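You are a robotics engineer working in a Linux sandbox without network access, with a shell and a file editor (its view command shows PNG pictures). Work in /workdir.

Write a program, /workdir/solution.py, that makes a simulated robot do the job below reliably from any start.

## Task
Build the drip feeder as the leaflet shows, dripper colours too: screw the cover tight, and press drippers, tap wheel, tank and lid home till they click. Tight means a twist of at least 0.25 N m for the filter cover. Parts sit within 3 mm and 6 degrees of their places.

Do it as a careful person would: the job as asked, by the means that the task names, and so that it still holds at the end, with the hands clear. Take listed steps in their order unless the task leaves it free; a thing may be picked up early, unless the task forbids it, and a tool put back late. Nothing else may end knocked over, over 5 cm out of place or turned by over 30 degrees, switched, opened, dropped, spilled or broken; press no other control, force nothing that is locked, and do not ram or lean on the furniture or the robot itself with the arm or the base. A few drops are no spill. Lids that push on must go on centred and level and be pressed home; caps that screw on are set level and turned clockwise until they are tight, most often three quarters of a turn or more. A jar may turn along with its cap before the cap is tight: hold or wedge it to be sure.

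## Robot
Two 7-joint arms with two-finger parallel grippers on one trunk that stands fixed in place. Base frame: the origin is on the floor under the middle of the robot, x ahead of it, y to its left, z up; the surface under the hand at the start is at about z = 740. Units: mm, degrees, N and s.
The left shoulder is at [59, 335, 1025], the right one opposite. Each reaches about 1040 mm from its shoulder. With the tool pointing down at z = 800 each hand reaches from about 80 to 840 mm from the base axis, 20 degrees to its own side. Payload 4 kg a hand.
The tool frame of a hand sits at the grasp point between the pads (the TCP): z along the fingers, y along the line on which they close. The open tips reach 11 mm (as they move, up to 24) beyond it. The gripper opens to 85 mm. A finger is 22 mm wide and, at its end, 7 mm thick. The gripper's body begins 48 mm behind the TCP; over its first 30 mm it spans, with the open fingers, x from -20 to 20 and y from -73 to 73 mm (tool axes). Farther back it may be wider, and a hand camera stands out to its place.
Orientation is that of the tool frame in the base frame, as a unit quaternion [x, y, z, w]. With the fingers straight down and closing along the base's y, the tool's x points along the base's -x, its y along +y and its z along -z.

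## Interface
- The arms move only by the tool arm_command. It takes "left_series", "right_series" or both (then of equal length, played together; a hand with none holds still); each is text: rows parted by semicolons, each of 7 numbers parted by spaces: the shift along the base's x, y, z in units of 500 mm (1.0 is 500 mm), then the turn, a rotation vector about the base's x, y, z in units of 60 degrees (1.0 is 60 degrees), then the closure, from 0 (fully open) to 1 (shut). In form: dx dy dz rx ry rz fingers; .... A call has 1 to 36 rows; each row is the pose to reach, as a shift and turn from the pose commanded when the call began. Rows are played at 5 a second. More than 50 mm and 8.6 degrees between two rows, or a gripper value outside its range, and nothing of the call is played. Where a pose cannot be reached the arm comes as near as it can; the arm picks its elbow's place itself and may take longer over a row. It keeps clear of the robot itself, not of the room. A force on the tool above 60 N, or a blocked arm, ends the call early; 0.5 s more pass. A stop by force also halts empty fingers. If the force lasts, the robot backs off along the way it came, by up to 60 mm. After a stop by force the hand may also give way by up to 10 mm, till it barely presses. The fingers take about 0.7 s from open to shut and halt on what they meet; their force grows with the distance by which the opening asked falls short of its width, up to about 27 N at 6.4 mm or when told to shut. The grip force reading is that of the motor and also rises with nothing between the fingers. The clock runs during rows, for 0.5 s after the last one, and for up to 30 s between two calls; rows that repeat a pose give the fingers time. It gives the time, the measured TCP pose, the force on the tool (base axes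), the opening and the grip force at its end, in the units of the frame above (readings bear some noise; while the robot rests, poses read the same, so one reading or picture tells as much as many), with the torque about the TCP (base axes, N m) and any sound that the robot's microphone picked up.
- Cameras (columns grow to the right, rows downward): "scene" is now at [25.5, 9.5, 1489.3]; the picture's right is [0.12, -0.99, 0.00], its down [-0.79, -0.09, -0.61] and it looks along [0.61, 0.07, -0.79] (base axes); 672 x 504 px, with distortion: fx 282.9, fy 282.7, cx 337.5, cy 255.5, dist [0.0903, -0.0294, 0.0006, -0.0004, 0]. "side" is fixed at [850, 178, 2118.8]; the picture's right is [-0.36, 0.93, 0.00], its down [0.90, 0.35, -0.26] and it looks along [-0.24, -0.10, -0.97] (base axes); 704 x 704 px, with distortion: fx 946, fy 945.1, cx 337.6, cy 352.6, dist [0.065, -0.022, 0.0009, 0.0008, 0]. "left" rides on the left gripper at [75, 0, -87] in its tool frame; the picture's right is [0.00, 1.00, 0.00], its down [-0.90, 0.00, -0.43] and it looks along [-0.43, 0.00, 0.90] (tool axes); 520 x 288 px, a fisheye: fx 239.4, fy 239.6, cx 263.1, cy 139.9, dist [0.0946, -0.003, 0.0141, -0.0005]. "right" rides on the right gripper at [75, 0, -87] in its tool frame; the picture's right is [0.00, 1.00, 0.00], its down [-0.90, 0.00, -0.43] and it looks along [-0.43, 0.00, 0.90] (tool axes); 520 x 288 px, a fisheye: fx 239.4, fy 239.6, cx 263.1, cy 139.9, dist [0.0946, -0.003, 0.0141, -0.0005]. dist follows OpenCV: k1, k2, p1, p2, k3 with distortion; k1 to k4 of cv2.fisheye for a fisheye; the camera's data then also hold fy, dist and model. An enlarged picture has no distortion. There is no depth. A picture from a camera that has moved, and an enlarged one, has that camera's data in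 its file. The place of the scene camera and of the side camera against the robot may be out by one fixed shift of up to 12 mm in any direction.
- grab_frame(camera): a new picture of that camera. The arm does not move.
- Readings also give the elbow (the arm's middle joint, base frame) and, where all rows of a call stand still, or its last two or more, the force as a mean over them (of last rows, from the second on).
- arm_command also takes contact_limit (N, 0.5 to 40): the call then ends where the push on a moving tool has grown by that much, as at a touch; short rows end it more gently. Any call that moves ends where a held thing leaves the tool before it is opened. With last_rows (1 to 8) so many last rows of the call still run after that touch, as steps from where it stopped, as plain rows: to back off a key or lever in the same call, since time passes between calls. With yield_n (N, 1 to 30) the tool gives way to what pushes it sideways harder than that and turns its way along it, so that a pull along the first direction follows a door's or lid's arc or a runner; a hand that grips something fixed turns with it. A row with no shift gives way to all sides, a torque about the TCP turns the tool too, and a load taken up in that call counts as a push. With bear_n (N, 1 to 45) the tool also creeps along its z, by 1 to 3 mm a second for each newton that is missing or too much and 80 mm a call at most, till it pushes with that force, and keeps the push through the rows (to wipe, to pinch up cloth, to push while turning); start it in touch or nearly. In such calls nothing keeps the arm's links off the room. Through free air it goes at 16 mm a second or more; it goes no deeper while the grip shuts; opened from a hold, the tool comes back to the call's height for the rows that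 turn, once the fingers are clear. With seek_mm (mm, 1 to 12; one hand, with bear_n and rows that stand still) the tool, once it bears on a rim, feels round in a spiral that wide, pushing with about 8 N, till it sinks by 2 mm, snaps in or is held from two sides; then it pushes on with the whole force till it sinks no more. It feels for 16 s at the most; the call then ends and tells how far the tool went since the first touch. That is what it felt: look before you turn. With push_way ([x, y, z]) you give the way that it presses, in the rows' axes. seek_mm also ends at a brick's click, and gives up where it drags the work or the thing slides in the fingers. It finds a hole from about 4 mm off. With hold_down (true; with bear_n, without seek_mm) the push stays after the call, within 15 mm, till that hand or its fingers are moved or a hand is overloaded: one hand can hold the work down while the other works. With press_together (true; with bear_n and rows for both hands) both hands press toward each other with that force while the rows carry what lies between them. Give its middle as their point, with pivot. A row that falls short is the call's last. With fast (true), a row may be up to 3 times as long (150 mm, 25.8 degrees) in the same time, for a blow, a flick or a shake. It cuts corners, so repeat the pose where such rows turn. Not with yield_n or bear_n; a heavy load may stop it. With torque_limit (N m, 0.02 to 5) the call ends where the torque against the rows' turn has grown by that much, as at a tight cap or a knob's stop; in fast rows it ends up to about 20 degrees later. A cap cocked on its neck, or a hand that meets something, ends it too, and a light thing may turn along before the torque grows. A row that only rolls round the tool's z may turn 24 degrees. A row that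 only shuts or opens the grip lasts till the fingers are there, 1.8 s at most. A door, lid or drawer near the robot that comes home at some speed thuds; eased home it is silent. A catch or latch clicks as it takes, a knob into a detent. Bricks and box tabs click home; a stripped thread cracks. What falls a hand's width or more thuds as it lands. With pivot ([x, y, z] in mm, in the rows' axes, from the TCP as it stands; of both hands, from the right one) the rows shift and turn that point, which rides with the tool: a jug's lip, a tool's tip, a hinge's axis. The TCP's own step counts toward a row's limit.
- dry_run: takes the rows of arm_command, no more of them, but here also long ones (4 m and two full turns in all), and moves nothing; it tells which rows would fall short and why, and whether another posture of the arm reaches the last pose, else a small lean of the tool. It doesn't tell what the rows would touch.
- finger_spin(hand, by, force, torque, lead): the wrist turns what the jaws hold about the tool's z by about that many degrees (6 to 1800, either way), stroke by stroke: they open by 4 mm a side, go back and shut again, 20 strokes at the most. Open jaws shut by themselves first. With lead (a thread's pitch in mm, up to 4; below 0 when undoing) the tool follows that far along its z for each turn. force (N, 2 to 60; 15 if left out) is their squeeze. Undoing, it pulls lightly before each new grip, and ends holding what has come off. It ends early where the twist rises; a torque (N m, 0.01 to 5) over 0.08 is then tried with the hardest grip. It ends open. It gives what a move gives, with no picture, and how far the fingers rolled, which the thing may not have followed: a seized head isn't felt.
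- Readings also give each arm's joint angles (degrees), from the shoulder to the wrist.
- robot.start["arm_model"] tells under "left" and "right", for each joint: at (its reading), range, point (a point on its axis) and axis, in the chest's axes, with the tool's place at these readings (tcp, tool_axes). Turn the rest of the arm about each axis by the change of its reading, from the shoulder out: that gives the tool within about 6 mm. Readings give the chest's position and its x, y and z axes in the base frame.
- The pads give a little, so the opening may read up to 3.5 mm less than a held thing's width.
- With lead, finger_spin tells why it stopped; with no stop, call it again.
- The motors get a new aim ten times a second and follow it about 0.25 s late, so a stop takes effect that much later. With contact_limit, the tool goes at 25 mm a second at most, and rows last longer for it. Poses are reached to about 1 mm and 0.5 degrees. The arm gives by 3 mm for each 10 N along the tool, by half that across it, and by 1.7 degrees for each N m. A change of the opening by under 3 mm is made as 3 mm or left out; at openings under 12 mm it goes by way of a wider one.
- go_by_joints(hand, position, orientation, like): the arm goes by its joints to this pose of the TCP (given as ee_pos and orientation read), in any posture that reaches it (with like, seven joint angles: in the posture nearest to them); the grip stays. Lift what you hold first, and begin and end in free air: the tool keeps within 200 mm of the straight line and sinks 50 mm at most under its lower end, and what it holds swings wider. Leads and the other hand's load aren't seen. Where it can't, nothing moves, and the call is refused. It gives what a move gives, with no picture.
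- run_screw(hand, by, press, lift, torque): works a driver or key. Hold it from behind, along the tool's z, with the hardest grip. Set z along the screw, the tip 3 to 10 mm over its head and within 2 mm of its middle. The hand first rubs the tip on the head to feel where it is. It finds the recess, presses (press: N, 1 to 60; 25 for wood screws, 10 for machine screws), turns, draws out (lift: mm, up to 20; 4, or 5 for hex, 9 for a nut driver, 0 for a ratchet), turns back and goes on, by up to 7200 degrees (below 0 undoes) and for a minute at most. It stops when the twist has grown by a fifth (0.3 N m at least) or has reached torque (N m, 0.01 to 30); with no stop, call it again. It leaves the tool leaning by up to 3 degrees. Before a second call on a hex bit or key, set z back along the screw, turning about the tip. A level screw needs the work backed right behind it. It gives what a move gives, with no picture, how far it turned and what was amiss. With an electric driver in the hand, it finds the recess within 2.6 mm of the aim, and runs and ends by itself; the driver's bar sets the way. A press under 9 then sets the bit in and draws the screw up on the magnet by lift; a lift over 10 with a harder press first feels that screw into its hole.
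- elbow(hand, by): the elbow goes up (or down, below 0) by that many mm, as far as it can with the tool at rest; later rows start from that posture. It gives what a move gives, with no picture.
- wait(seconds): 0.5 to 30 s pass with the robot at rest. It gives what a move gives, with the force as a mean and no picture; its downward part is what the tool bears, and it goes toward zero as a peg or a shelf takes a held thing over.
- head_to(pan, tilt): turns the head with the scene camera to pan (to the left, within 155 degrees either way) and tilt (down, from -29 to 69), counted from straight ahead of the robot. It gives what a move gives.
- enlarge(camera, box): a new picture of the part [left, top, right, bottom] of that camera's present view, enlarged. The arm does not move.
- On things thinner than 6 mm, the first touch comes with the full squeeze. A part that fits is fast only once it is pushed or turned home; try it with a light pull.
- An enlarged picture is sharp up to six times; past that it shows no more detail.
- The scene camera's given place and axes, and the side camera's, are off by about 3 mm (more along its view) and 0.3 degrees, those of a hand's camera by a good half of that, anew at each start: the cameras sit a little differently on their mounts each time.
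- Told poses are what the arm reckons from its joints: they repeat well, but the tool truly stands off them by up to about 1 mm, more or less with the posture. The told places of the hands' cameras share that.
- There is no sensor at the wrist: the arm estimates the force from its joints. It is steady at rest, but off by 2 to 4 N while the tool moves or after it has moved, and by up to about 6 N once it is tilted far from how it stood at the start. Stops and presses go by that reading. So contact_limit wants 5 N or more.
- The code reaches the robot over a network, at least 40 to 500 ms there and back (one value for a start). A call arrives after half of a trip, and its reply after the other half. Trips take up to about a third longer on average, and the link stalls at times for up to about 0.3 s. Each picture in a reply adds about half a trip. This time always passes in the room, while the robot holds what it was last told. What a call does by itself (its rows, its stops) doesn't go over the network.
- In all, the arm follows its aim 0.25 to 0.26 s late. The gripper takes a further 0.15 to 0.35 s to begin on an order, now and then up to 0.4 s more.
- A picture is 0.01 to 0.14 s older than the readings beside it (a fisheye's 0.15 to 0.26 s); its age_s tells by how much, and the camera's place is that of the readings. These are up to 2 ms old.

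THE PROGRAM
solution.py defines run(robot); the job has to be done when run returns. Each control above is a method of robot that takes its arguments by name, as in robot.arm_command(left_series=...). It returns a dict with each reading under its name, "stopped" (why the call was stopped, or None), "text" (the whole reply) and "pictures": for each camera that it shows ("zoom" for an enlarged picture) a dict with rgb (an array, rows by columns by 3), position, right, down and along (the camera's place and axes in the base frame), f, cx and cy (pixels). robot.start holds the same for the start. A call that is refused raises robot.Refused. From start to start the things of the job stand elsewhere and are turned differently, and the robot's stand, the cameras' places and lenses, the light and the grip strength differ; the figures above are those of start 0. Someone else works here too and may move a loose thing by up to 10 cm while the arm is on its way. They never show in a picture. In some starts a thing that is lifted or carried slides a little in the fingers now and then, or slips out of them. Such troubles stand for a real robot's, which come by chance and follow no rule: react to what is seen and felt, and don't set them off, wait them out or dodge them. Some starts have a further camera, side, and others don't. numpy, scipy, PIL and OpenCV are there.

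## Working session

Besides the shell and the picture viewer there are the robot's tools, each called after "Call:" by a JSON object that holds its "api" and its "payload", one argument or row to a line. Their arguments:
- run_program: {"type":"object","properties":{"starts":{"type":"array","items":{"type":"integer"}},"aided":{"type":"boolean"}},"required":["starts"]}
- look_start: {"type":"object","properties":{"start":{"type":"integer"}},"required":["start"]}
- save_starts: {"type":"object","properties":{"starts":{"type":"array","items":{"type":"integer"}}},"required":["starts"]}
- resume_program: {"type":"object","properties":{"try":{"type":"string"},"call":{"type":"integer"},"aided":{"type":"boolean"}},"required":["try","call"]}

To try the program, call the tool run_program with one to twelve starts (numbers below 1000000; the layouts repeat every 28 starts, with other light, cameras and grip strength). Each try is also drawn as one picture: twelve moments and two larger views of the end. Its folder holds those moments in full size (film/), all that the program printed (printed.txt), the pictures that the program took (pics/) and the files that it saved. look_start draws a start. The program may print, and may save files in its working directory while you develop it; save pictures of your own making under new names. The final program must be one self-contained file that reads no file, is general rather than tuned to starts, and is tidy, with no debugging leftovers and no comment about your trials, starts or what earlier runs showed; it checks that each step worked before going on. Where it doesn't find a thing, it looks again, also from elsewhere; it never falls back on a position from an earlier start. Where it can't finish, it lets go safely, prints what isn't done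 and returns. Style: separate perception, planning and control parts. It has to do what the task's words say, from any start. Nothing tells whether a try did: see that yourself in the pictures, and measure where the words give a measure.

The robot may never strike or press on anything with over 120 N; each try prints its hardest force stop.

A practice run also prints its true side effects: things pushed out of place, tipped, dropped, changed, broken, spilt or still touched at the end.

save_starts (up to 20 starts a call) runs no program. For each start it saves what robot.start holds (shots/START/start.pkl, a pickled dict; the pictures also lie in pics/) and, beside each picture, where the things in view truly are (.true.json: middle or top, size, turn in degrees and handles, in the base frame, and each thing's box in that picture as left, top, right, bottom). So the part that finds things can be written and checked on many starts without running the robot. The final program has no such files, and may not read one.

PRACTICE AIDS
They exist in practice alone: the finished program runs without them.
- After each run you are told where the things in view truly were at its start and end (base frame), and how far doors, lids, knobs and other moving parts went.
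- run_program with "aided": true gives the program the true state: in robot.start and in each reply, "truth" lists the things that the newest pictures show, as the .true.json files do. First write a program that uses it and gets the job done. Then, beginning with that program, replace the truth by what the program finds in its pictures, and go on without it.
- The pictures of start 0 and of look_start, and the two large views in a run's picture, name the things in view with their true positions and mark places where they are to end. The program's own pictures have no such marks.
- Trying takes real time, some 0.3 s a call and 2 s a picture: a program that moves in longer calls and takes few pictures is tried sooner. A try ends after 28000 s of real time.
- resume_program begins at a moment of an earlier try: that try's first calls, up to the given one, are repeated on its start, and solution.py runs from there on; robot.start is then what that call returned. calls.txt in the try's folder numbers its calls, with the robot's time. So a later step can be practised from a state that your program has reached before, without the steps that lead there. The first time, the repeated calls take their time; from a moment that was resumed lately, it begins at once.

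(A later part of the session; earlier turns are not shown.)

```bash
cd /workdir && cat src/c_perception.py
```

```text
# ----------------------------------------------------------------------------------------
# Perception: pictures, paints and edges
# ----------------------------------------------------------------------------------------

# Middle and spread of each paint in (log red/green, log blue/green, log brightness).
PAINTS = {
    "table": ((-0.23, 0.10, 4.7), (0.06, 0.07, 0.6)),
    "wood": ((0.28, -0.55, 5.0), (0.09, 0.14, 0.6)),
    "cloth": ((0.14, -0.29, 4.8), (0.05, 0.05, 0.5)),
    "red": ((1.15, -0.2, 4.8), (0.3, 0.2, 0.6)),
    "orange": ((1.05, -0.9, 4.8), (0.22, 0.33, 0.6)),
    "green": ((-0.8, -0.75, 4.5), (0.25, 0.25, 0.6)),
    "blue": ((-0.48, 0.58, 4.7), (0.17, 0.17, 0.6)),
    "yellow": ((0.28, -1.85, 5.2), (0.13, 0.5, 0.5)),
    "white": ((0.02, -0.09, 5.15), (0.07, 0.08, 0.35)),
    "black": ((0.05, -0.05, 3.8), (0.08, 0.09, 0.35)),
}
BLENDS = {"grey": ("white", "black", "cloth")}
FABRICS = ("cloth", "white", "wood", "orange", "red")
CLEAR_EDGE = 0.014
LEAST_SCORE = 0.3


class View:
    """A pinhole picture and the place it was taken from."""

    def __init__(self, rgb, frame, focal, middle):
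        self.rgb, self.frame, self.focal, self.middle = rgb, frame, focal, middle
        self.size = vec(*rgb.shape[1::-1])

    @classmethod
    def of(cls, picture):
        axes = Rotation.from_matrix(np.array([picture[key] for key in ("right", "down", "along")]).T)
        return cls(np.asarray(picture["rgb"]), Frame(vec(*picture["position"]), axes.as_matrix()),
                   float(picture["f"]), vec(picture["cx"], picture["cy"]))

    @classmethod
    def mosaic(cls, tiles):
        """One view out of several that were taken from the same place."""
        focal = min(tile.focal for tile in tiles)
        low = np.min([-tile.middle / tile.focal for tile in tiles], 0) * focal
        high = np.max([(tile.size - tile.middle) / tile.focal for tile in tiles], 0) * focal
        rgb = np.zeros((*(high - low).astype(int)[::-1], 3), np.uint8)
        for tile in tiles:
            scale = focal / tile.focal
            mapping = np.c_[scale * np.eye(2), -low - scale * tile.middle]
            cv2.warpAffine(tile.rgb, mapping, rgb.shape[1::-1], rgb, borderMode=cv2.BORDER_TRANSPARENT)
        return cls(rgb, tiles[0].frame, focal, -low)

    @property
    def eye(self):
        return self.frame.p

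    def project(self, points):
        local = self.frame.to_local(points)
        return local[..., :2] / np.maximum(local[..., 2:], 1) * self.focal + self.middle

    def shows(self, points, margin=0.0):
        pixels = self.project(points)
        return ((pixels > margin) & (pixels < self.size - 1 - margin)).all(-1)

    def on_level(self, pixel, z):
        ray = self.frame.R @ np.r_[(pixel - self.middle) / self.focal, 1]
        return self.eye + ray * (z - self.eye[2]) / min(ray[2], -0.05)

    def scale(self, point):
        """Pixels to a millimetre at this point."""
        return self.focal / max(self.frame.to_local(point)[2], 1)

    @cached_property
    def smooth(self):
        return cv2.GaussianBlur(self.rgb.astype(np.float32), (0, 0), 0.8)

    @cached_property
    def paints(self):
        """For each paint, how likely each pixel is to show it."""
        red, green, blue = cv2.split(np.log(self.smooth + 10))
        tones = red - green, blue - green, np.maximum(np.maximum(red, green), blue)
        odds = {name: np.square(np.square(1 / (1 + sum(np.square((tone - mean) / spread) for tone, mean, spread
                                                       in zip(tones, *paint)) / 5))) / float(np.prod(paint[1]))
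                for name, paint in PAINTS.items()}
        total = sum(odds.values()) + 1e-3
        paints = {name: value / total * self.rgb.any(2) for name, value in odds.items()}
        return paints | {name: sum(paints[one] for one in blend) for name, blend in BLENDS.items()}

    def sample(self, image, pixels):
        grid = np.atleast_3d(pixels).astype(np.float32)
        return cv2.remap(image, grid[..., 0], grid[..., 1], cv2.INTER_LINEAR, borderMode=cv2.BORDER_REPLICATE)

    def cover(self, hulls, grow=0):
        """Mask of the pixels covered by these convex hulls."""
        mask = np.zeros(self.rgb.shape[:2], np.uint8)
        for hull in hulls:
            fill_hull(mask, self.project(hull), 1)
        return cv2.dilate(mask, np.ones((2 * grow + 1,) * 2, np.uint8)) > 0

    def edge_offsets(self, pixels, normals, reach):
        """How far along each normal the nearest clear edge lies, and how strong it is."""
        steps = np.arange(-np.ceil(reach) - 1.5, np.ceil(reach) + 1.6, 0.5)
        lines = pixels[:, None] + steps[:, None] * normals[:, None]
        sideways = 1.3 * normals[:, None, ::-1] * vec(1, -1)
        profile = sum(self.sample(self.smooth, lines + k * sideways) for k in (-1, 0, 1)) / 3
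        slope = (profile[:, 4:] - profile[:, :-4]) / 2
        tone = profile.mean(1, keepdims=True)
        strength = norm(contrast(slope, tone))
        before, here, after, steps = strength[:, :-2], strength[:, 1:-1], strength[:, 2:], steps[3:-3]
        merit = np.minimum(here, 0.05 + here / 3) * np.exp(-(steps / reach) ** 2) * (here >= before) * (here > after)
        pick = np.arange(len(pixels)), merit.argmax(1)
        bend = np.minimum(before[pick] - 2 * here[pick] + after[pick], -1e-9)
        offsets = steps[pick[1]] + np.clip(0.25 * (before[pick] - after[pick]) / bend, -0.25, 0.25)
        return offsets, here[pick] * (merit[pick] > 0)


def contrast(slope, tone):
    """A colour slope against the colour around it; a change of hue counts for more than one of light."""
    shading = (slope * unit(tone)).sum(-1, keepdims=True) * unit(tone)
    return (shading + 2.5 * (slope - shading)) / (norm(tone)[..., None] + 40)


def edge_field(rgb):
    """At each pixel the edge's direction as (cos, sin) of twice its angle, times its clearness."""
    across, down = (contrast(cv2.Sobel(rgb, -1, *order, scale=1 / 8), rgb) for order in ((1, 0), (0, 1)))
    doubled = np.dstack([(across ** 2 - down ** 2).sum(-1), 2 * (across * down).sum(-1)])
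    clearness = np.clip(np.sqrt(norm(doubled)) / CLEAR_EDGE / 2 - 0.3, 0, 1)
    return cv2.GaussianBlur((unit(doubled) * clearness[..., None]).astype(np.float32), (0, 0), 0.7)


def fill_hull(canvas, pixels, value):
    corners = cv2.convexHull(np.clip(np.round(pixels * 16), -1e6, 1e6).astype(np.int32))
    cv2.fillConvexPoly(canvas, corners, value, shift=4)


def blobs(mask, least_area):
    """Middle, lower corner and upper corner of each large enough blob, largest first."""
    _, _, stats, middles = cv2.connectedComponentsWithStats(mask.astype(np.uint8))
    order = [i for i in np.argsort(-stats[:, 4]) if i and stats[i, 4] >= least_area]
    return [(middles[i], stats[i, :2], stats[i, :2] + stats[i, 2:4]) for i in order]


# ----------------------------------------------------------------------------------------
# Perception: matching and fitting models
# ----------------------------------------------------------------------------------------

def match_things(view, things, low, high, cell, unsure=None):
    """Slide each thing, level, to where it fits best in a box of the picture, and score it.

    The picture is shrunk by `cell`. The paint of the pixels `unsure` tells nothing.
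    """
    size = np.maximum(((high - low) / cell).astype(int), 1)

    def shrunk(image):
        crop = cv2.warpAffine(image, np.c_[np.eye(2), -low], (size * cell).astype(int), borderMode=cv2.BORDER_REPLICATE)
        return cv2.resize(crop, size, interpolation=cv2.INTER_AREA)

    def overlap(image, template):
        return cv2.matchTemplate(image, template.astype(np.float32), cv2.TM_CCORR)

    doubt = 0 if unsure is None else shrunk(unsure.astype(np.float32))
    paints = {paint: shrunk(view.paints[paint]) * (1 - doubt) for _, paint in things[0].patches(view.eye)
              if paint != "hollow"}
    edges, matched = edge_field(shrunk(view.smooth)), []
    for thing in things:
        patches = [(view.project(hull) / cell, paint) for hull, paint in thing.patches(view.eye)]
        spread = np.vstack([pixels for pixels, _ in patches])
        origin = spread.min(0) - 3
        canvas = np.zeros(np.minimum(spread.max(0) + 4 - origin, size).astype(int)[::-1], np.uint8)
        labels = {paint: i + 1 for i, (_, paint) in enumerate(patches)}
        for pixels, paint in patches:
            fill_hull(canvas, pixels - origin, labels[paint])
        masks = {paint: canvas == labels[paint] for paint in paints}
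        band = (cv2.dilate(canvas, np.ones((5, 5), np.uint8)) > 0) & (canvas == 0)
        painted = sum(overlap(paints[paint] + 0.2 * doubt, mask) for paint, mask in masks.items())
        painted /= sum(mask.sum() for mask in masks.values()) + 2 * overlap(paints[thing.colour], band) + 1

        pixels, normals, lengths = draw_outline(view, *thing.outline(view.eye))
        spots = np.clip(np.round(pixels / cell - origin).astype(int), 0, np.array(canvas.shape[::-1]) - 1)
        lines = np.zeros((*canvas.shape, 2))
        np.add.at(lines, tuple(spots.T[::-1]), np.c_[normals ** 2 @ (1, -1), 2 * normals.prod(1)] * lengths[:, None] / lengths.sum())

        _, score, _, at = cv2.minMaxLoc((painted + 0.15) * (overlap(edges, lines) + 0.15))
        pixel = view.project(thing.centre) + low + (np.array(at) + 0.5 - origin) * cell - 0.5
        shift = view.on_level(pixel, thing.centre[2]) - thing.centre
        matched.append(replace(thing.moved(Frame(shift, np.eye(3))), score=score))
    return sorted(matched, key=lambda thing: -thing.score)


def draw_outline(view, points, stretches):
    """Pixels, normals and lengths in the picture of an outline's samples."""
    pixels = view.project(points)
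    along = 100 * (view.project(points + stretches / 100) - pixels)
    return pixels, unit(along)[:, ::-1] * vec(1, -1), norm(along)


@dataclass
class Fit:
    """A fitted thing with the lengths (mm) of its visible outline that do and do not lie on edges."""
    thing: object
    hit: float
    missed: float

    @property
    def support(self):
        return self.hit / (self.hit + self.missed + 1e-9)


def fit_edges(view, thing, spreads, reach, blockers=(), axes=np.eye(3)):
    """Move a thing till its outline lies on the picture's edges.

    `spreads` tell how far it is expected to shift (mm) along and turn (degrees) about the axes,
    `reach` how far from the outline (pixels) edges are sought at first.
    """
    stiffness = 1 / np.square(np.r_[spreads[:3], np.radians(spreads[3:])] + 1e-5)
    total, scale = np.zeros(6), view.scale(thing.centre)
    for turn_number, span in enumerate(np.r_[reach, np.geomspace(reach, max(2, 0.5 * scale), 5)]):
        if turn_number % 4 == 0:
            points, stretches = unhidden(*thing.outline(view.eye), view.eye, blockers)
            points, stretches = points[view.shows(points, 3)], stretches[view.shows(points, 3)]
            if len(points) < 12:
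                return Fit(thing, 0.0, 1.0)
        pixels, normals, lengths = draw_outline(view, points, stretches)
        offsets, strength = view.edge_offsets(pixels, normals, span)
        local = view.frame.to_local(points)
        gain = np.c_[normals, -(normals * local[:, :2]).sum(1) / local[:, 2]] * view.focal / local[:, 2:]
        gain = gain @ view.frame.R.T
        rows = np.c_[gain @ axes, cross(points - thing.centre, gain) @ axes]
        clear = np.clip(strength / CLEAR_EDGE - 0.4, 0, 1)
        trust, step = clear * np.minimum(lengths / lengths.mean(), 1), np.zeros(6)
        for tolerance in (span, span / 2, span / 3):
            weights = trust / (1 + ((offsets - rows @ step) / tolerance) ** 2) ** 2 / span
            step = np.linalg.solve((rows.T * weights) @ rows + np.diag(stiffness),
                                   rows.T @ (weights * offsets) - stiffness * total)
        total += step
        spin = Rotation.from_rotvec(axes @ step[3:]).as_matrix()
        motion = Frame(thing.centre + axes @ step[:3] - spin @ thing.centre, spin)
        thing, points, stretches = thing.moved(motion), motion.to_world(points), stretches @ spin.T
    hits = clear * np.exp(-((offsets - rows @ step) / (0.6 * span)) ** 4)
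    return Fit(thing, hits @ lengths / scale, (1 - hits) @ lengths / scale)


def find_camera_error(view, gripper):
    """How far (tool axes) a hand's camera truly sits from its told place, by where it sees the pads."""
    fit = fit_edges(view, gripper, (5, 5, 5, 0, 0, 0), 5 * view.scale(gripper.centre))
    return -gripper.tool.to_local(fit.thing.centre) if fit.support > 0.5 else None


def paint_share(view, part, unsure):
    """How much of a part's picture has the paint that it should have; unsure pixels count little."""
    patches = [(view.project(hull), paint) for hull, paint in part.patches(view.eye)]
    spread = np.vstack([pixels for pixels, _ in patches])
    low, high = np.clip([spread.min(0), spread.max(0) + 2], 0, view.size).astype(int)
    canvas, window = np.zeros((high - low)[::-1] + 1, np.uint8), np.s_[low[1]:high[1], low[0]:high[0]]
    for label, (pixels, _) in enumerate(patches):
        fill_hull(canvas, pixels - low, label + 1)
    shares = [np.where(unsure[window], 0.2, view.paints[paint][window])[canvas[:-1, :-1] == label + 1]
              for label, (_, paint) in enumerate(patches) if paint != "hollow"]
    return float(np.concatenate(shares + [[0]]).mean())


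# ----------------------------------------------------------------------------------------
# Perception: finding the fixtures, the leaflet's colours and the parts
# ----------------------------------------------------------------------------------------

def in_work_area(point):
    return (WORK_LOW < point)[:2].all() and (point < WORK_HIGH)[:2].all()


def find_fixture(view, kind, start, height_spread):
    """The board, feeder or leaflet, sought around a first guess of its place."""
    found = kind(Frame(start, np.eye(3)))
    scale = view.scale(start)
    for yaws, cell, margin in ((np.arange(-40.0, 41.0, 4.0), 10, 220), (np.arange(-3.0, 3.1), 4, 60)):
        guesses = [replace(found, frame=found.frame.turned(turn(UP, yaw), found.centre)) for yaw in yaws]
        pixels = view.project(np.vstack([hull for hull, _ in found.patches(view.eye)]))
        found = match_things(view, guesses, pixels.min(0) - margin * scale, pixels.max(0) + margin * scale,
                             cell * scale)[0]
    fits = [fit_edges(view, replace(found, frame=found.frame.shifted(shift)), (20, 20, height_spread, 0, 0, 5), 8 * scale)
            for shift in (0 * X, 6 * X, -6 * X)]
    best = max(fits, key=lambda fit: fit.support)
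    return replace(best.thing, score=best.support)


def find_fixtures(view):
    """The board, the feeder and the leaflet in a view of the whole table."""
    def largest(paint, z):
        spots = [view.on_level(spot[0], z) for spot in blobs(cv2.blur(view.paints[paint], (9, 9)) > 0.5, 2000)]
        return next(filter(in_work_area, spots), vec(*(WORK_LOW + WORK_HIGH)[:2] / 2, z))

    board = find_fixture(view, Board, largest("wood", BOARD_Z), 15)
    foot = largest("white", TABLE_Z + 130) - vec(65, 0, 130 + BOARD_Z - board.centre[2])
    return board, find_fixture(view, Feeder, board.centre, 2), find_fixture(view, Leaflet, foot, 2)


def read_colour_order(view, leaflet):
    """The dripper colours of the leaflet's view from above, left to right, or None."""
    across, up = np.meshgrid(np.arange(0, -leaflet.WIDTH / 2, -0.5), np.arange(0, leaflet.LENGTH / 3, 0.5))
    pixels = view.project(leaflet.sheet.to_world(np.stack([0 * up, across, up], -1)))
    dots = []
    for colour in DRIPPER_COLOURS:
        inked = (view.sample(view.paints[colour], pixels) > 0.4).astype(np.uint8)
        dots += [(*middle, colour) for middle, _, _ in blobs(cv2.dilate(inked, np.ones((5, 5), np.uint8)), 120)]
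    for first in dots:
        row = sorted(dot for dot in dots if abs(dot[1] - first[1]) < 12)
        gaps = np.diff([dot[0] for dot in row])
        if len(row) == len(Feeder.HOLES) and gaps.max() < 1.3 * gaps.min():
            return [dot[2] for dot in row]
    return None


def attitudes(shape):
    """Axes along which a loose part may point."""
    tilts = (0, 18, 60, 76, 90, 104, 120, 180) if shape.long else (0, 15, 30, 45, 60, 90, 130, 150, 180)
    counts = [1 if tilt % 180 == 0 else 30 if shape.long and tilt == 90 else 16 if 40 < tilt < 125 else 8
              for tilt in tilts]
    return [turn(UP, 360 * i / count) @ turn(Y, tilt) @ UP for tilt, count in zip(tilts, counts) for i in range(count)]


def is_stable(part):
    """Whether the part stands or lies as it would on level ground."""
    return part.axis[2] > 0.99 or (part.shape.long and abs(part.axis[2]) < 0.1)


def settle(view, world, part, window):
    """Slide a part along its line of sight, by `window` at most, to the nearest place where it rests."""
    ray = (view.eye - part.centre) / (view.eye - part.centre)[2]
    rises = np.linspace(-window, window, 21)
    gaps = world.drop_heights(part, part.centre + rises[:, None] * ray, 1.5 + 2 / view.scale(part.centre))
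    rises = (rises - gaps)[np.abs(gaps) <= window / 10]
    if not len(rises):
        return part, False
    return replace(part, centre=part.centre + ray * rises[np.abs(rises).argmin()]), True


def refine_loose(view, world, part, unsure, blockers, reach):
    """Fit a part that rests somewhere; gives the evidence for it, and the part scored by edges and paints."""
    tilt = 2.5 if is_stable(part) else 10
    part, _ = settle(view, world, part, 22)
    part = max((fit_edges(view, spun, (12, 12, 5, tilt, tilt, 15), reach, blockers) for spun in part.spins()),
               key=lambda fit: fit.hit).thing
    part, rests = settle(view, world, part, 10)
    fit = fit_edges(view, part, (8, 8, 0.5 if rests else 4, tilt, tilt, 10), reach / 2 + 1, blockers)
    paint = paint_share(view, fit.thing, unsure)
    usual = (1 if rests else 0.85) * (1 if is_stable(fit.thing) else 0.85 if fit.thing.axis[2] > -0.5 else 0.75)
    return fit.hit * fit.support * (0.5 + paint) * usual, replace(fit.thing, score=fit.support * np.sqrt(paint))


def fit_in_box(view, world, shape, colour, low, high, unsure, blockers):
    """The best fit of a shape whose middle shows in or near a box of the picture."""
    middle = (low + high) / 2
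    ground = view.on_level(middle, BOARD_Z + shape.radius)
    ground[2] = world.floor_under(ground[None], 3)[0]
    guesses = []
    for axis in attitudes(shape):
        lift = -Part(shape, colour, np.zeros(3), axis).footing()[:, 2].min()
        guesses.append(Part(shape, colour, view.on_level(middle, ground[2] + lift), axis))
    scale = view.scale(guesses[0].centre)
    margin = 1.5 * shape.size * scale
    cell = max(np.sqrt(shape.radius) * scale / 3.2, 1)
    matches = match_things(view, guesses, low - margin, high + margin, cell, unsure)
    matches.sort(key=lambda part: -part.score * (1 if is_stable(part) else 0.85))
    picks = []
    for part in matches:
        spacing = 13 if len(picks) < 4 else 40
        if len(picks) < 7 and part.score > max(0.13, 0.55 * matches[0].score) \
                and all(angle_between(part.axis, pick.axis) > spacing for pick in picks):
            picks.append(part)
    fits = [refine_loose(view, world, part, unsure, blockers, 2 + 1.5 * cell) for part in picks]
    return max(fits, key=lambda fit: fit[0], default=(0, None))[1]


def find_parts(view, world, shape, colour, count, taken, blockers):
    """Up to `count` loose parts of one kind outside the pixels `taken`, best first."""
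    found, tried, taken = [], [], taken.copy()
    scale = view.scale(view.on_level(view.size / 2, BOARD_Z))
    grain = np.ones((int(0.38 * min(shape.radius, shape.half) * scale) + 1,) * 2, np.uint8)
    while len(tried) < count + 6:
        mask = cv2.morphologyEx(((view.paints[colour] > 0.5) & ~taken).astype(np.uint8), cv2.MORPH_OPEN, grain)
        spots = [spot for spot in blobs(mask, 0.35 * (shape.radius * scale) ** 2)
                 if all(norm(spot[0] - old) > 2 for old in tried) and norm(spot[2] - spot[1]) < 220 * scale
                 and in_work_area(view.on_level(spot[0], BOARD_Z))]
        if not spots:
            break
        middle, low, high = spots[0]
        tried.append(middle)
        part = fit_in_box(view, world, shape, colour, low, high, taken, blockers)
        if part is None:
            continue
        inner, outer = (view.cover(part.hulls(), grow) for grow in (2, 2 + int(5 * scale)))
        part.score *= 1 - (view.paints[colour] * ~taken)[outer & ~inner].mean()
        if part.score > LEAST_SCORE:
            found.append(part)
            taken |= inner
    return sorted(found, key=lambda part: -part.score)[:count]


def find_heaps(view, world):
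    """The cloths: whatever large thing lies on the table and is not of the kit."""
    cell, known = 4.0, hidden_by(view, world.solids()[1:])
    x, y = np.meshgrid(*(np.arange(WORK_LOW[i], WORK_HIGH[i], cell) for i in (0, 1)), indexing="ij")
    pixels = view.project(np.stack([x, y, np.full(x.shape, TABLE_Z)], -1))
    fabric = view.sample(sum(view.paints[paint] for paint in FABRICS) * ~known, pixels) > 0.5
    labels, count = ndimage.label(ndimage.binary_opening(ndimage.binary_closing(fabric, iterations=2), iterations=3))
    heaps = [ndimage.binary_fill_holes(labels == i + 1) for i in range(count)]
    return [Heap(WORK_LOW[:2], cell, cell * (ndimage.distance_transform_edt(~heap) - ndimage.distance_transform_edt(heap)))
            for heap in heaps if heap.sum() * cell ** 2 > 80 ** 2]


def hidden_by(view, solids):
    """Mask of the pixels behind those of the solids that lie before the camera."""
    corners = [solid.corners() for solid in solids]
    return view.cover([points for points in corners if view.frame.to_local(points)[:, 2].min() > 5])


def find_again(view, world, part, gripper):
    """A loose part as it lies now, near where it was, or None."""
    nearer = [other for other in world.loose + world.built if other is not part]
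    unsure = hidden_by(view, gripper.solids() + [solid for other in nearer for solid in other.solids()])
    pixel, slack = view.project(part.centre), 8 * view.scale(part.centre)
    found = fit_in_box(view, world, part.shape, part.colour, pixel - slack, pixel + slack, unsure,
                       world.floors() + gripper.solids())
    return found if found is not None and found.score > LEAST_SCORE else None


def fit_held(view, gripper, part):
    """A part between the pads, or None if it does not show there.

    Its distance from the camera is hard to see, so it is taken over unless the part has plainly slid.
    """
    sight, across = unit(part.centre - view.eye), gripper.tool.R[:, 1]
    axes = np.array([cross(across, sight), across, sight]).T
    blockers = gripper.solids()
    unsure, reach = hidden_by(view, blockers), 2.5 * view.scale(part.centre)

    def tried(shift, swing, depth_spread):
        start = replace(part, centre=part.centre + axes @ shift, axis=turn(across, swing) @ part.axis)
        wobble = 6 if part.shape.lobes else 0.3
        fit = max((fit_edges(view, spun, (2, 0.3, depth_spread, wobble, 2, wobble), reach, blockers, axes)
                   for spun in start.spins()), key=lambda fit: fit.hit)
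        paint = paint_share(view, fit.thing, unsure)
        return fit.hit * fit.support * (0.5 + paint), replace(fit.thing, score=fit.support * np.sqrt(paint))

    evidence, found = tried(np.zeros(3), 0.0, 0.03)
    if found.score < 0.55 or norm(found.centre - part.centre) > 2.5:
        others = [tried(vec(shift, 0, 0), swing, 3) for shift in (0, 4, -4, 8, -8) for swing in (0.0, 15.0, -15.0, 32.0, -32.0)]
        _, found = max([(1.2 * evidence, found)] + others, key=lambda one: one[0])
    return found if found.score > LEAST_SCORE else None


def find_loose(view, world, wanted, hidden):
    """The wanted parts, given as (shape, colour), that lie loose in a view of the table."""
    fixed = world.feeder.solids() + [solid for part in world.built for solid in part.solids()]
    taken = hidden | view.cover([solid.corners() for solid in fixed] + [world.leaflet.face()], 3)
    found = []
    for shape, colour in sorted(set(wanted), key=lambda kind: (SEARCH_ORDER.index(kind[0]), kind[1])):
        for part in find_parts(view, world, shape, colour, wanted.count((shape, colour)), taken, world.board.solids() + fixed):
            taken |= view.cover(part.hulls(), 2)
            found.append(part)
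    return found
```

```bash
cd /workdir && cat src/d_kinematics.py src/e1_paths.py src/e2_grasps.py
```

```text
# ----------------------------------------------------------------------------------------
# Planning: arm kinematics
# ----------------------------------------------------------------------------------------

class ArmModel:
    """Forward and inverse kinematics of one 7-joint arm (roll and pitch joints by turns)."""

    SWIVELS = np.arange(-10.0, 81.0, 15.0)   # elbow, outward from straight up
    BEST_SWIVEL = 30.0

    def __init__(self, model, chest):
        self.at = np.array(model["at"], float)
        self.limits = np.array(model["range"], float)
        self.points = chest.to_world(model["point"])
        self.axes = unit(np.array(model["axis"], float) @ chest.R.T)
        tool = Rotation.from_matrix(chest.R @ np.array(model["tool_axes"]).T).as_matrix()
        self.tool = Frame(chest.to_world(model["tcp"]), tool)
        tcp, axes, points, directions = (a[0] for a in self.forward(np.zeros((1, 7))))
        self.signs = np.sign(directions[:, 1] + directions[:, 2])
        self.zero_axes = axes
        self.shoulder = vec(*points[0, :2], points[1, 2])
        self.upper, self.fore = points[3, 2] - points[1, 2], points[5, 2] - points[3, 2]
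        self.hand = tcp[2] - points[5, 2]
        self.side = np.sign(self.shoulder[1])

    def forward(self, joints):
        """TCP, tool axes, joint points and joint axes for a stack of postures."""
        R = np.tile(np.eye(3), (len(joints), 1, 1))
        shift = np.zeros((len(joints), 3))
        points, directions = [], []
        for i in range(7):
            points.append(R @ self.points[i] + shift)
            directions.append(R @ self.axes[i])
            R = R @ turn(self.axes[i], joints[:, i] - self.at[i])
            shift = points[-1] - R @ self.points[i]
        return R @ self.tool.p + shift, R @ self.tool.R, np.stack(points, 1), np.stack(directions, 1)

    def pose(self, joints):
        p, R, _, _ = self.forward(joints[None])
        return Frame(p[0], R[0])

    def postures(self, p, R):
        """Closed-form postures [pose, choice, joint] and their costs (infinite if out of range)."""
        span = (p - self.hand * R[:, :, 2] - self.shoulder)[:, None]
        length = norm(span)[..., None]
        along = span / length
        outward = self.side * unit(cross(UP, along))
        upward = self.side * cross(along, outward)
        reach = (self.upper ** 2 - self.fore ** 2 + length ** 2) / (2 * length)
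        radius = np.sqrt(np.maximum(self.upper ** 2 - reach ** 2, 1e-6))
        swivel = np.radians(self.SWIVELS)[None, :, None]
        elbow = reach * along + radius * (np.cos(swivel) * upward + np.sin(swivel) * outward)

        def roll_pitch(direction):
            roll = np.degrees(np.arctan2(direction[..., 1], direction[..., 0])).ravel()
            pitch = angle_between(direction, UP).ravel()
            return roll, pitch, turn(UP, roll) @ turn(Y, pitch)

        q1, q2, shoulder = roll_pitch(elbow)
        q3, q4, bend = roll_pitch(np.einsum("nji,nj->ni", shoulder, (span - elbow).reshape(-1, 3)))
        wanted = np.repeat(R @ self.zero_axes.T, len(self.SWIVELS), 0)
        rest = (shoulder @ bend).transpose(0, 2, 1) @ wanted
        q5, q6, wrist = roll_pitch(rest[:, :, 2])
        last = wrist.transpose(0, 2, 1) @ rest
        q7 = np.degrees(np.arctan2(last[:, 1, 0], last[:, 0, 0]))
        plain = np.stack([q1, q2, q3, q4, q5, q6, q7], -1).reshape(len(p), -1, 7)
        flipped = plain * vec(1, 1, 1, 1, 1, -1, 1) + vec(0, 0, 0, 0, 180, 0, 180)
        joints = (np.concatenate([plain, flipped], 1) * self.signs + 180) % 360 - 180
        costs = self.cost(joints, np.tile(self.SWIVELS, 2))
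        return joints, np.where(length[..., 0] < self.upper + self.fore - 6, costs, np.inf)

    def swivel(self, joints):
        _, _, _, elbow, _, wrist, _ = self.forward(joints[None])[2][0] - self.shoulder
        outward = self.side * unit(cross(UP, wrist))
        return np.degrees(np.arctan2(elbow @ outward, self.side * elbow @ cross(unit(wrist), outward)))

    def cost(self, joints, swivel):
        """Grows near joint limits, an upright upper arm, a straight wrist and an odd elbow."""
        margin = np.minimum(joints - self.limits[:, 0], self.limits[:, 1] - joints)
        cost = 2 * (np.clip(1 - margin / 30, 0, 1) ** 2).sum(-1)
        cost += 2 * np.clip(1 - np.abs(joints[..., [1, 5]]) / 30, 0, 1).sum(-1)
        cost += ((swivel - self.BEST_SWIVEL) / 45) ** 2 + 0.7 * (joints[..., 5] < 0)
        return np.where(margin.min(-1) > 7, cost, np.inf)

    def best_posture(self, frame, near):
        """The best posture for a pose, seen from the posture `near`, and its cost."""
        joints, costs = (a[0] for a in self.postures(frame.p[None], frame.R[None]))
        best = (costs + np.abs(joints - near).max(1) / 150).argmin()
        return joints[best], costs[best]

    def follow(self, joints, frame):
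        """The posture next to `joints` that puts the tool at the frame, or None."""
        joints = joints.copy()
        for _ in range(25):
            p, R, points, directions = (a[0] for a in self.forward(joints[None]))
            error = np.r_[frame.p - p, 300 * np.radians(rotvec(frame.R @ R.T))]
            if norm(error) < 0.3:
                inside = (joints > self.limits[:, 0] + 2) & (joints < self.limits[:, 1] - 2)
                return joints if inside.all() else None
            jacobian = np.hstack([cross(directions, p - points), 300 * directions]).T
            step = jacobian.T @ np.linalg.solve(jacobian @ jacobian.T + 30 * np.eye(6), error)
            joints += np.degrees(step) * min(1, 0.25 / max(np.abs(step).max(), 1e-9))
        return None


# ----------------------------------------------------------------------------------------
# Planning: free space, grasps and paths
# ----------------------------------------------------------------------------------------

def clearance(solids, p, R, spheres, cap=30.0):
    """Least gap (up to `cap`) between the solids and spheres carried by each of the tool poses."""
    points = (spheres[:, :3] @ R.transpose(0, 2, 1) + p[:, None]).reshape(-1, 3)
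    radii = np.tile(spheres[:, 3], len(p))
    gaps = np.full(len(points), cap)
    low, high = (points - radii[:, None]).min(0) - cap, (points + radii[:, None]).max(0) + cap
    for solid in solids:
        if (solid.centre + solid.extent > low).all() and (solid.centre - solid.extent < high).all():
            near = np.flatnonzero(points[:, 2] - radii - cap < solid.centre[2] + solid.extent[2])
            gaps[near] = np.minimum(gaps[near], solid.distance(points[near]) - radii[near])
    return gaps.reshape(len(p), -1).min(1)


def shortfall(value, wanted):
    """0 when a clearance is as wanted, 1 when there is none."""
    return np.clip(1 - value / wanted, 0, None)


def part_spheres(part):
    """Spheres that enclose a part."""
    shape = part.shape
    heights = np.linspace(-1, 1, 5) * max(shape.half - shape.radius / 2, 0)
    return np.array([(*part.at(h), 1.15 * shape.radius) for h in heights])


def path_shares():
    """Along a fine path: how much of the way is done, and how much of the arch is risen."""
    share = np.linspace(0, 1, 121)
    return share * share * (3 - 2 * share), np.sin(np.pi / 2 * np.clip(np.minimum(share, 1 - share) / 0.3, 0, 1))


def swing_twist_path(start, goal, lift, long_way):
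    """Tool poses of a straight travel that arches by `lift` and rolls the short or the long way."""
    swing = align(start.R[:, 2], goal.R[:, 2])
    twist = rotvec(start.R.T @ swing.T @ goal.R)[2]
    twist -= 360 * np.sign(twist) * long_way
    travel, arch = path_shares()
    p = start.p + travel[:, None] * (goal.p - start.p) + arch[:, None] * lift
    R = (Rotation.from_rotvec(travel[:, None] * rotvec(swing), degrees=True).as_matrix()
         @ start.R @ turn(UP, travel * twist))
    return p, R


def space_rows(p, R, step, turn_step):
    """Pick from a fine path the poses that make rows of even length, gentler at both ends."""
    turns = norm(rotvec(R[1:] @ R[:-1].transpose(0, 2, 1)))
    length = np.r_[0, np.cumsum(np.maximum(norm(np.diff(p, axis=0)) / step, turns / turn_step))]
    ease = min(0.4, length[-1] / 3)
    marks = np.r_[np.linspace(ease, length[-1] - ease, int(np.ceil(length[-1] - 2 * ease)) + 1), length[-1]]
    at = np.interp(marks, length, np.arange(len(p)))
    before = np.minimum(at.astype(int), len(p) - 2)
    return [Frame(p[i] + s * (p[i + 1] - p[i]),
                  Rotation.from_rotvec(s * rotvec(R[i + 1] @ R[i].T), degrees=True).as_matrix() @ R[i])
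            for i, s in zip(before, at - before)]


def joint_path(model, joints, start, goal, lift):
    """Tool poses of a travel on which all joints move evenly, arched by `lift`."""
    travel, arch = path_shares()
    end, _ = model.best_posture(goal, joints)
    p, R, _, _ = model.forward(joints + travel[:, None] * (end - joints))
    p += np.outer(1 - travel, start.p - p[0]) + np.outer(travel, goal.p - p[-1]) + np.outer(arch, lift)
    amends = np.outer(1 - travel, rotvec(start.R @ R[0].T)) + np.outer(travel, rotvec(goal.R @ R[-1].T))
    return p, Rotation.from_rotvec(amends, degrees=True).as_matrix() @ R


def plan_travels(model, joints, start, goal, solids, spheres):
    """Clear paths that the arm can follow into a fair posture, as lists of row poses, best first."""
    ends = clearance(solids, np.array([start.p, goal.p]), np.array([start.R, goal.R]), spheres)
    fair = min(model.best_posture(goal, joints)[1], 6)
    ways = [lambda lift: swing_twist_path(start, goal, lift, False),
            lambda lift: swing_twist_path(start, goal, lift, True),
            lambda lift: joint_path(model, joints, start, goal, lift)]
    found = []
    for way in ways:
        for lift in ((0, 0, 0), (0, 0, 30), (0, 0, 70), (-40, 0, 120), (-100, 0, 60), (-120, 0, 180)):
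            p, R = way(vec(*lift))
            from_start, from_goal = norm(p - start.p), norm(p - goal.p)
            needed = np.minimum(np.minimum(ends[0] + from_start / 8, ends[1] + from_goal / 8) - 1, 22)
            if (clearance(solids, p[::2], R[::2], spheres) < needed[::2]).any():
                continue
            rows, posture = space_rows(p, R, 46, 8.2), joints
            for row in rows:
                posture = model.follow(posture, row)
                if posture is None:
                    break
            else:
                excess = model.cost(posture, model.swivel(posture)) - fair
                if excess < 3.5:
                    found.append((excess + len(rows) / 15, rows))
                break
        if found and found[0][0] < 2.2:
            break
    return [rows for _, rows in sorted(found, key=lambda item: item[0])]


# ----------------------------------------------------------------------------------------
# Planning: grasps
# ----------------------------------------------------------------------------------------

STANDOFF = 70.0     # how far back from a grasp the hand stops to look
HOVER = 22.0        # how far above its mate's rim a part is held to be lined up
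FINGER_ROOM = 3.0   # how far each finger opens to let go
ROOMS = ((8.0, 0.0), (5.0, 0.5), (2.8, 1.5))   # gaps for the open fingers beside a part, and their costs
AZIMUTHS = np.arange(0.0, 360.0, 10.0)


@dataclass(eq=False)
class Holds:
    """Ways to hold a part by its sides, all with the same lean of the tool from the part's axis."""
    lean: float
    width: float
    middles: np.ndarray   # of the part, in the tool frame
    costs: np.ndarray

    def poses(self, part):
        """Tool places [hold, azimuth] and tool axes [azimuth], all round the part's axis."""
        R = np.array([*basis(part.axis), part.axis]).T @ turn(UP, AZIMUTHS) @ tool_axes(0.0, self.lean)
        return part.centre - (R @ self.middles.T).transpose(2, 0, 1), R

    def only(self, chosen):
        return replace(self, middles=self.middles[chosen], costs=self.costs[chosen])


@dataclass
class Grasp:
    """Which hand takes a part and where, how wide it opens for it, and where it takes it to."""
    arm: str
    part: Part
    tool: Frame
    width: float
    opening: float
    goal: Frame
    cost: float

    @property
    def standoff(self):
        return self.tool.shifted(-STANDOFF * self.tool.R[:, 2])


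@cache
def list_holds(shape):
    """Holds with enough of the pads on the part and nothing else of the gripper near it, best first."""
    groups = {}
    leans = (-55.0, -45.0, -35.0, -24.0, -12.0, 0.0, 10.0, 20.0, 32.0, 45.0, 57.0, 67.0, 77.0, 87.0)
    for (low, high, band_cost), lean in itertools.product(FITTINGS[shape].bands, leans):
        width, axis = shape.width_at((low + high) / 2), turn(Y, -lean) @ -UP
        tip, spheres = Gripper.tip(width), np.vstack([Gripper.finger_spheres(width + 4), Gripper.body_spheres()])
        for aside, depth in itertools.product((-7, -3.5, 0, 3.5, 7), (0.5, 2, 4, 6, 9, 13)):
            middle = vec(aside, 0, tip - depth) - axis * (low + high) / 2
            line = middle + np.linspace(low, high, 24)[:, None] * axis
            contact = np.clip(np.minimum(11 - np.abs(line[:, 0]), tip - line[:, 2]) / 4, 0, 1).mean() * (high - low)
            solids = Part(shape, "", middle, axis).solids()
            if contact > 3 and clearance(solids, np.zeros((1, 3)), np.eye(3)[None], spheres)[0] > 1.2:
                cost = band_cost + 3 * shortfall(contact, min(high - low, 14)) + abs(aside) / 14
                groups.setdefault((lean, width), []).append((middle, cost + max(lean / 60, -lean / 30)))
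    holds = [Holds(*key, *map(np.array, zip(*group))) for key, group in groups.items()]
    return sorted(holds, key=lambda group: group.costs.min())


class GraspPlanner:
    """Weighs the ways to move one part: by room for the hand, the arm's posture and the way it has to go."""

    def __init__(self, world, arms, part):
        self.world, self.arms, self.part = world, arms, part
        self.solids = world.solids(without=part)

    def finger_costs(self, p, R, width, room):
        spheres = np.vstack([Gripper.finger_spheres(opening) for opening in (width, min(width + 2 * room, 85))])
        gaps, cloth = clearance(self.solids, p, R, spheres, 4.0), clearance(self.world.heaps, p, R, spheres, 8.0)
        return np.where(gaps > 0.7, 3 * shortfall(gaps, 4) ** 2 + np.minimum(3 * shortfall(cloth, 8), 9), np.inf)

    def hand_costs(self, arm, p, R, back):
        """Costs of reaching these poses and those `back` from them, and the postures that it takes."""
        gaps, cloth = (np.minimum(*(clearance(solids, one, R, Gripper.body_spheres(), 20.0) for one in (p, p + back)))
                       for solids in (self.solids, self.world.heaps))
        room = np.where(gaps > 6, 3 * shortfall(gaps, 20) ** 2 + np.minimum(2 * shortfall(cloth, 20), 9), np.inf)
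        (joints, there), (_, before) = arm.model.postures(p, R), arm.model.postures(p + back, R)
        worst = np.maximum(there, before)
        return room + worst.min(1), joints[np.arange(len(p)), worst.argmin(1)]

    def rate(self, arm, p, R, back, width, rooms):
        """For tool places [hold, way] and axes [way]: costs, the best gaps for the fingers, and postures [way]."""
        hand, joints = self.hand_costs(arm, p.mean(0), R, back)
        costs, gaps = np.full(p.shape[:2], np.inf), np.zeros(p.shape[:2])
        holds, ways = np.nonzero(np.isfinite(hand) & np.ones((len(p), 1), bool))
        for room, extra in rooms[::-1]:
            if len(holds):
                cost = hand[ways] + extra + self.finger_costs(p[holds, ways], R[ways], width, room)
                better = cost < costs[holds, ways]
                holds, ways = holds[better], ways[better]
                costs[holds, ways], gaps[holds, ways] = cost[better], room
        return costs, gaps, joints

    def rate_taking(self, arm, p, R, width):
        costs, gaps, joints = self.rate(arm, p, R, -STANDOFF * R[:, :, 2], width, ROOMS)
        return costs + np.abs(joints - arm.joints).max(-1) / 200, np.minimum(width + 2 * gaps, 85), joints

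    def fitting(self, seat, bound=np.inf, like=None):
        """The best grasp that brings the part in one go to where `seat` shows it, if it costs under `bound`."""
        best, rise = None, (FITTINGS[seat.shape].entry + HOVER) * UP
        for holds, arm in itertools.product(list_holds(seat.shape), self.arms):
            if holds.costs.min() >= bound or (like and not self.is_like(holds, like)):
                continue
            holds = holds.only(holds.costs < bound)
            p, R = holds.poses(self.part)
            taking, openings, joints = self.rate_taking(arm, p, R, holds.width)
            taking += holds.costs[:, None]
            chosen = np.flatnonzero(taking.min(1) < bound)
            if not len(chosen):
                continue
            goal_p, goal_R = holds.only(chosen).poses(seat)
            leaving, _, goal_joints = self.rate(arm, goal_p, goal_R, rise, holds.width, [(FINGER_ROOM, 0.0)])
            total = taking[chosen, :, None] + leaving[:, None] + np.abs(joints[:, None] - goal_joints).max(-1) / 150
            h, a, b = np.unravel_index(total.argmin(), total.shape)
            if total[h, a, b] < bound:
                bound = total[h, a, b]
                best = Grasp(arm.name, self.part, Frame(p[chosen[h], a], R[a]), holds.width, openings[chosen[h], a],
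                             Frame(goal_p[h, b], goal_R[b]), bound)
        return best

    @staticmethod
    def is_like(holds, grasp):
        axis = grasp.part.axis @ grasp.tool.R
        return holds.width == grasp.width and angle_between(axis, turn(Y, -holds.lean) @ -UP) < 1

    def pinches(self):
        """Poses in which the level fingers close on two opposite spots of the part: (place, axes, width, cost)."""
        points = np.vstack(self.part.hulls())
        points = np.vstack([points + share * (np.roll(points, 24, 0) - points) * (np.arange(len(points)) % 48 >= 24)[:, None]
                            for share in np.linspace(0, 0.9, 10)])
        for yaw, lean in itertools.product(AZIMUTHS, (0.0, 20.0, -20.0, 40.0)):
            R = tool_axes(yaw, lean)
            local = (points - self.part.centre) @ R
            for aside, depth in itertools.product((0, -4, 4), (3, 5, 7.5)):
                between = local[(np.abs(local[:, 0] - aside) < 11) & (local[:, 2] < depth)]
                low, high = (between[np.abs(between[:, 1] - end) < 0.3].mean(0)
                             for end in (between[:, 1].min(), between[:, 1].max()))
                width, middle, skew = high[1] - low[1], (low + high) / 2, angle_between(high - low, Y)
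                inset = min(min(11 - abs(spot[0] - aside), depth - spot[2]) for spot in (low, high))
                if width < 72 and skew < 42 and inset > 1.5:
                    cost = skew / 12 + norm(middle[::2]) / 8 + 2 * shortfall(inset, 5) + abs(lean) / 40
                    yield self.part.centre + R @ vec(aside, middle[1], depth - Gripper.tip(width)), R, width, cost

    def open_place(self, arm):
        """The nearest spot on the bare table that has room all round and is in easy reach."""
        spots = np.array([(x, y, TABLE_Z + 8) for x in range(390, 680, 15) for y in range(-480, 481, 15)], float)
        room = np.min([solid.distance(spots) for solid in self.solids[1:] + self.world.heaps], 0)
        reach = norm((spots - arm.model.shoulder)[:, :2])
        costs = 12 * shortfall(room, self.part.shape.half + 45) + np.abs(reach - 450) / 150 + norm(spots - self.part.centre) / 200
        return spots[costs.argmin()]

    def shifting(self, bound=np.inf):
        """The best grasp that takes the part out into the open and lays it down there, if it costs under `bound`."""
        part, best = self.part, None
        lying = abs(part.axis[2]) < 0.7 or part.shape.peg
        level = align(part.axis, unit(part.axis * vec(1, 1, 0) + 1e-6 * X) if lying else UP * np.sign(part.axis[2]))
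        height = TABLE_Z + 1.5 - np.vstack(replace(part, centre=np.zeros(3), axis=level @ part.axis).hulls())[:, 2].min()
        spins = turn(UP, AZIMUTHS) @ level
        pinches = sorted(self.pinches(), key=lambda pinch: pinch[3])
        for arm, (p, R, width, cost) in itertools.product(self.arms, pinches):
            if cost >= bound or not np.isfinite(self.finger_costs(p[None], R[None], width, ROOMS[-1][0])[0]):
                continue
            taking, openings, joints = self.rate_taking(arm, p[None, None], R[None], width)
            if cost + taking[0, 0] >= bound:
                continue
            place = vec(*self.open_place(arm)[:2], height)
            goal_p, goal_R = place + spins @ (p - part.centre), spins @ R
            leaving, goal_joints = self.hand_costs(arm, goal_p, goal_R, HOVER * UP)
            facing = (spins @ part.axis) @ unit(arm.model.shoulder - place)
            total = cost + taking[0, 0] + leaving + np.abs(joints - goal_joints).max(-1) / 150 + 0.4 * (1 - facing)
            if total.min() < bound:
                bound, b = total.min(), total.argmin()
                best = Grasp(arm.name, part, Frame(p, R), width, openings[0, 0], Frame(goal_p[b], goal_R[b]), bound)
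        return best
```

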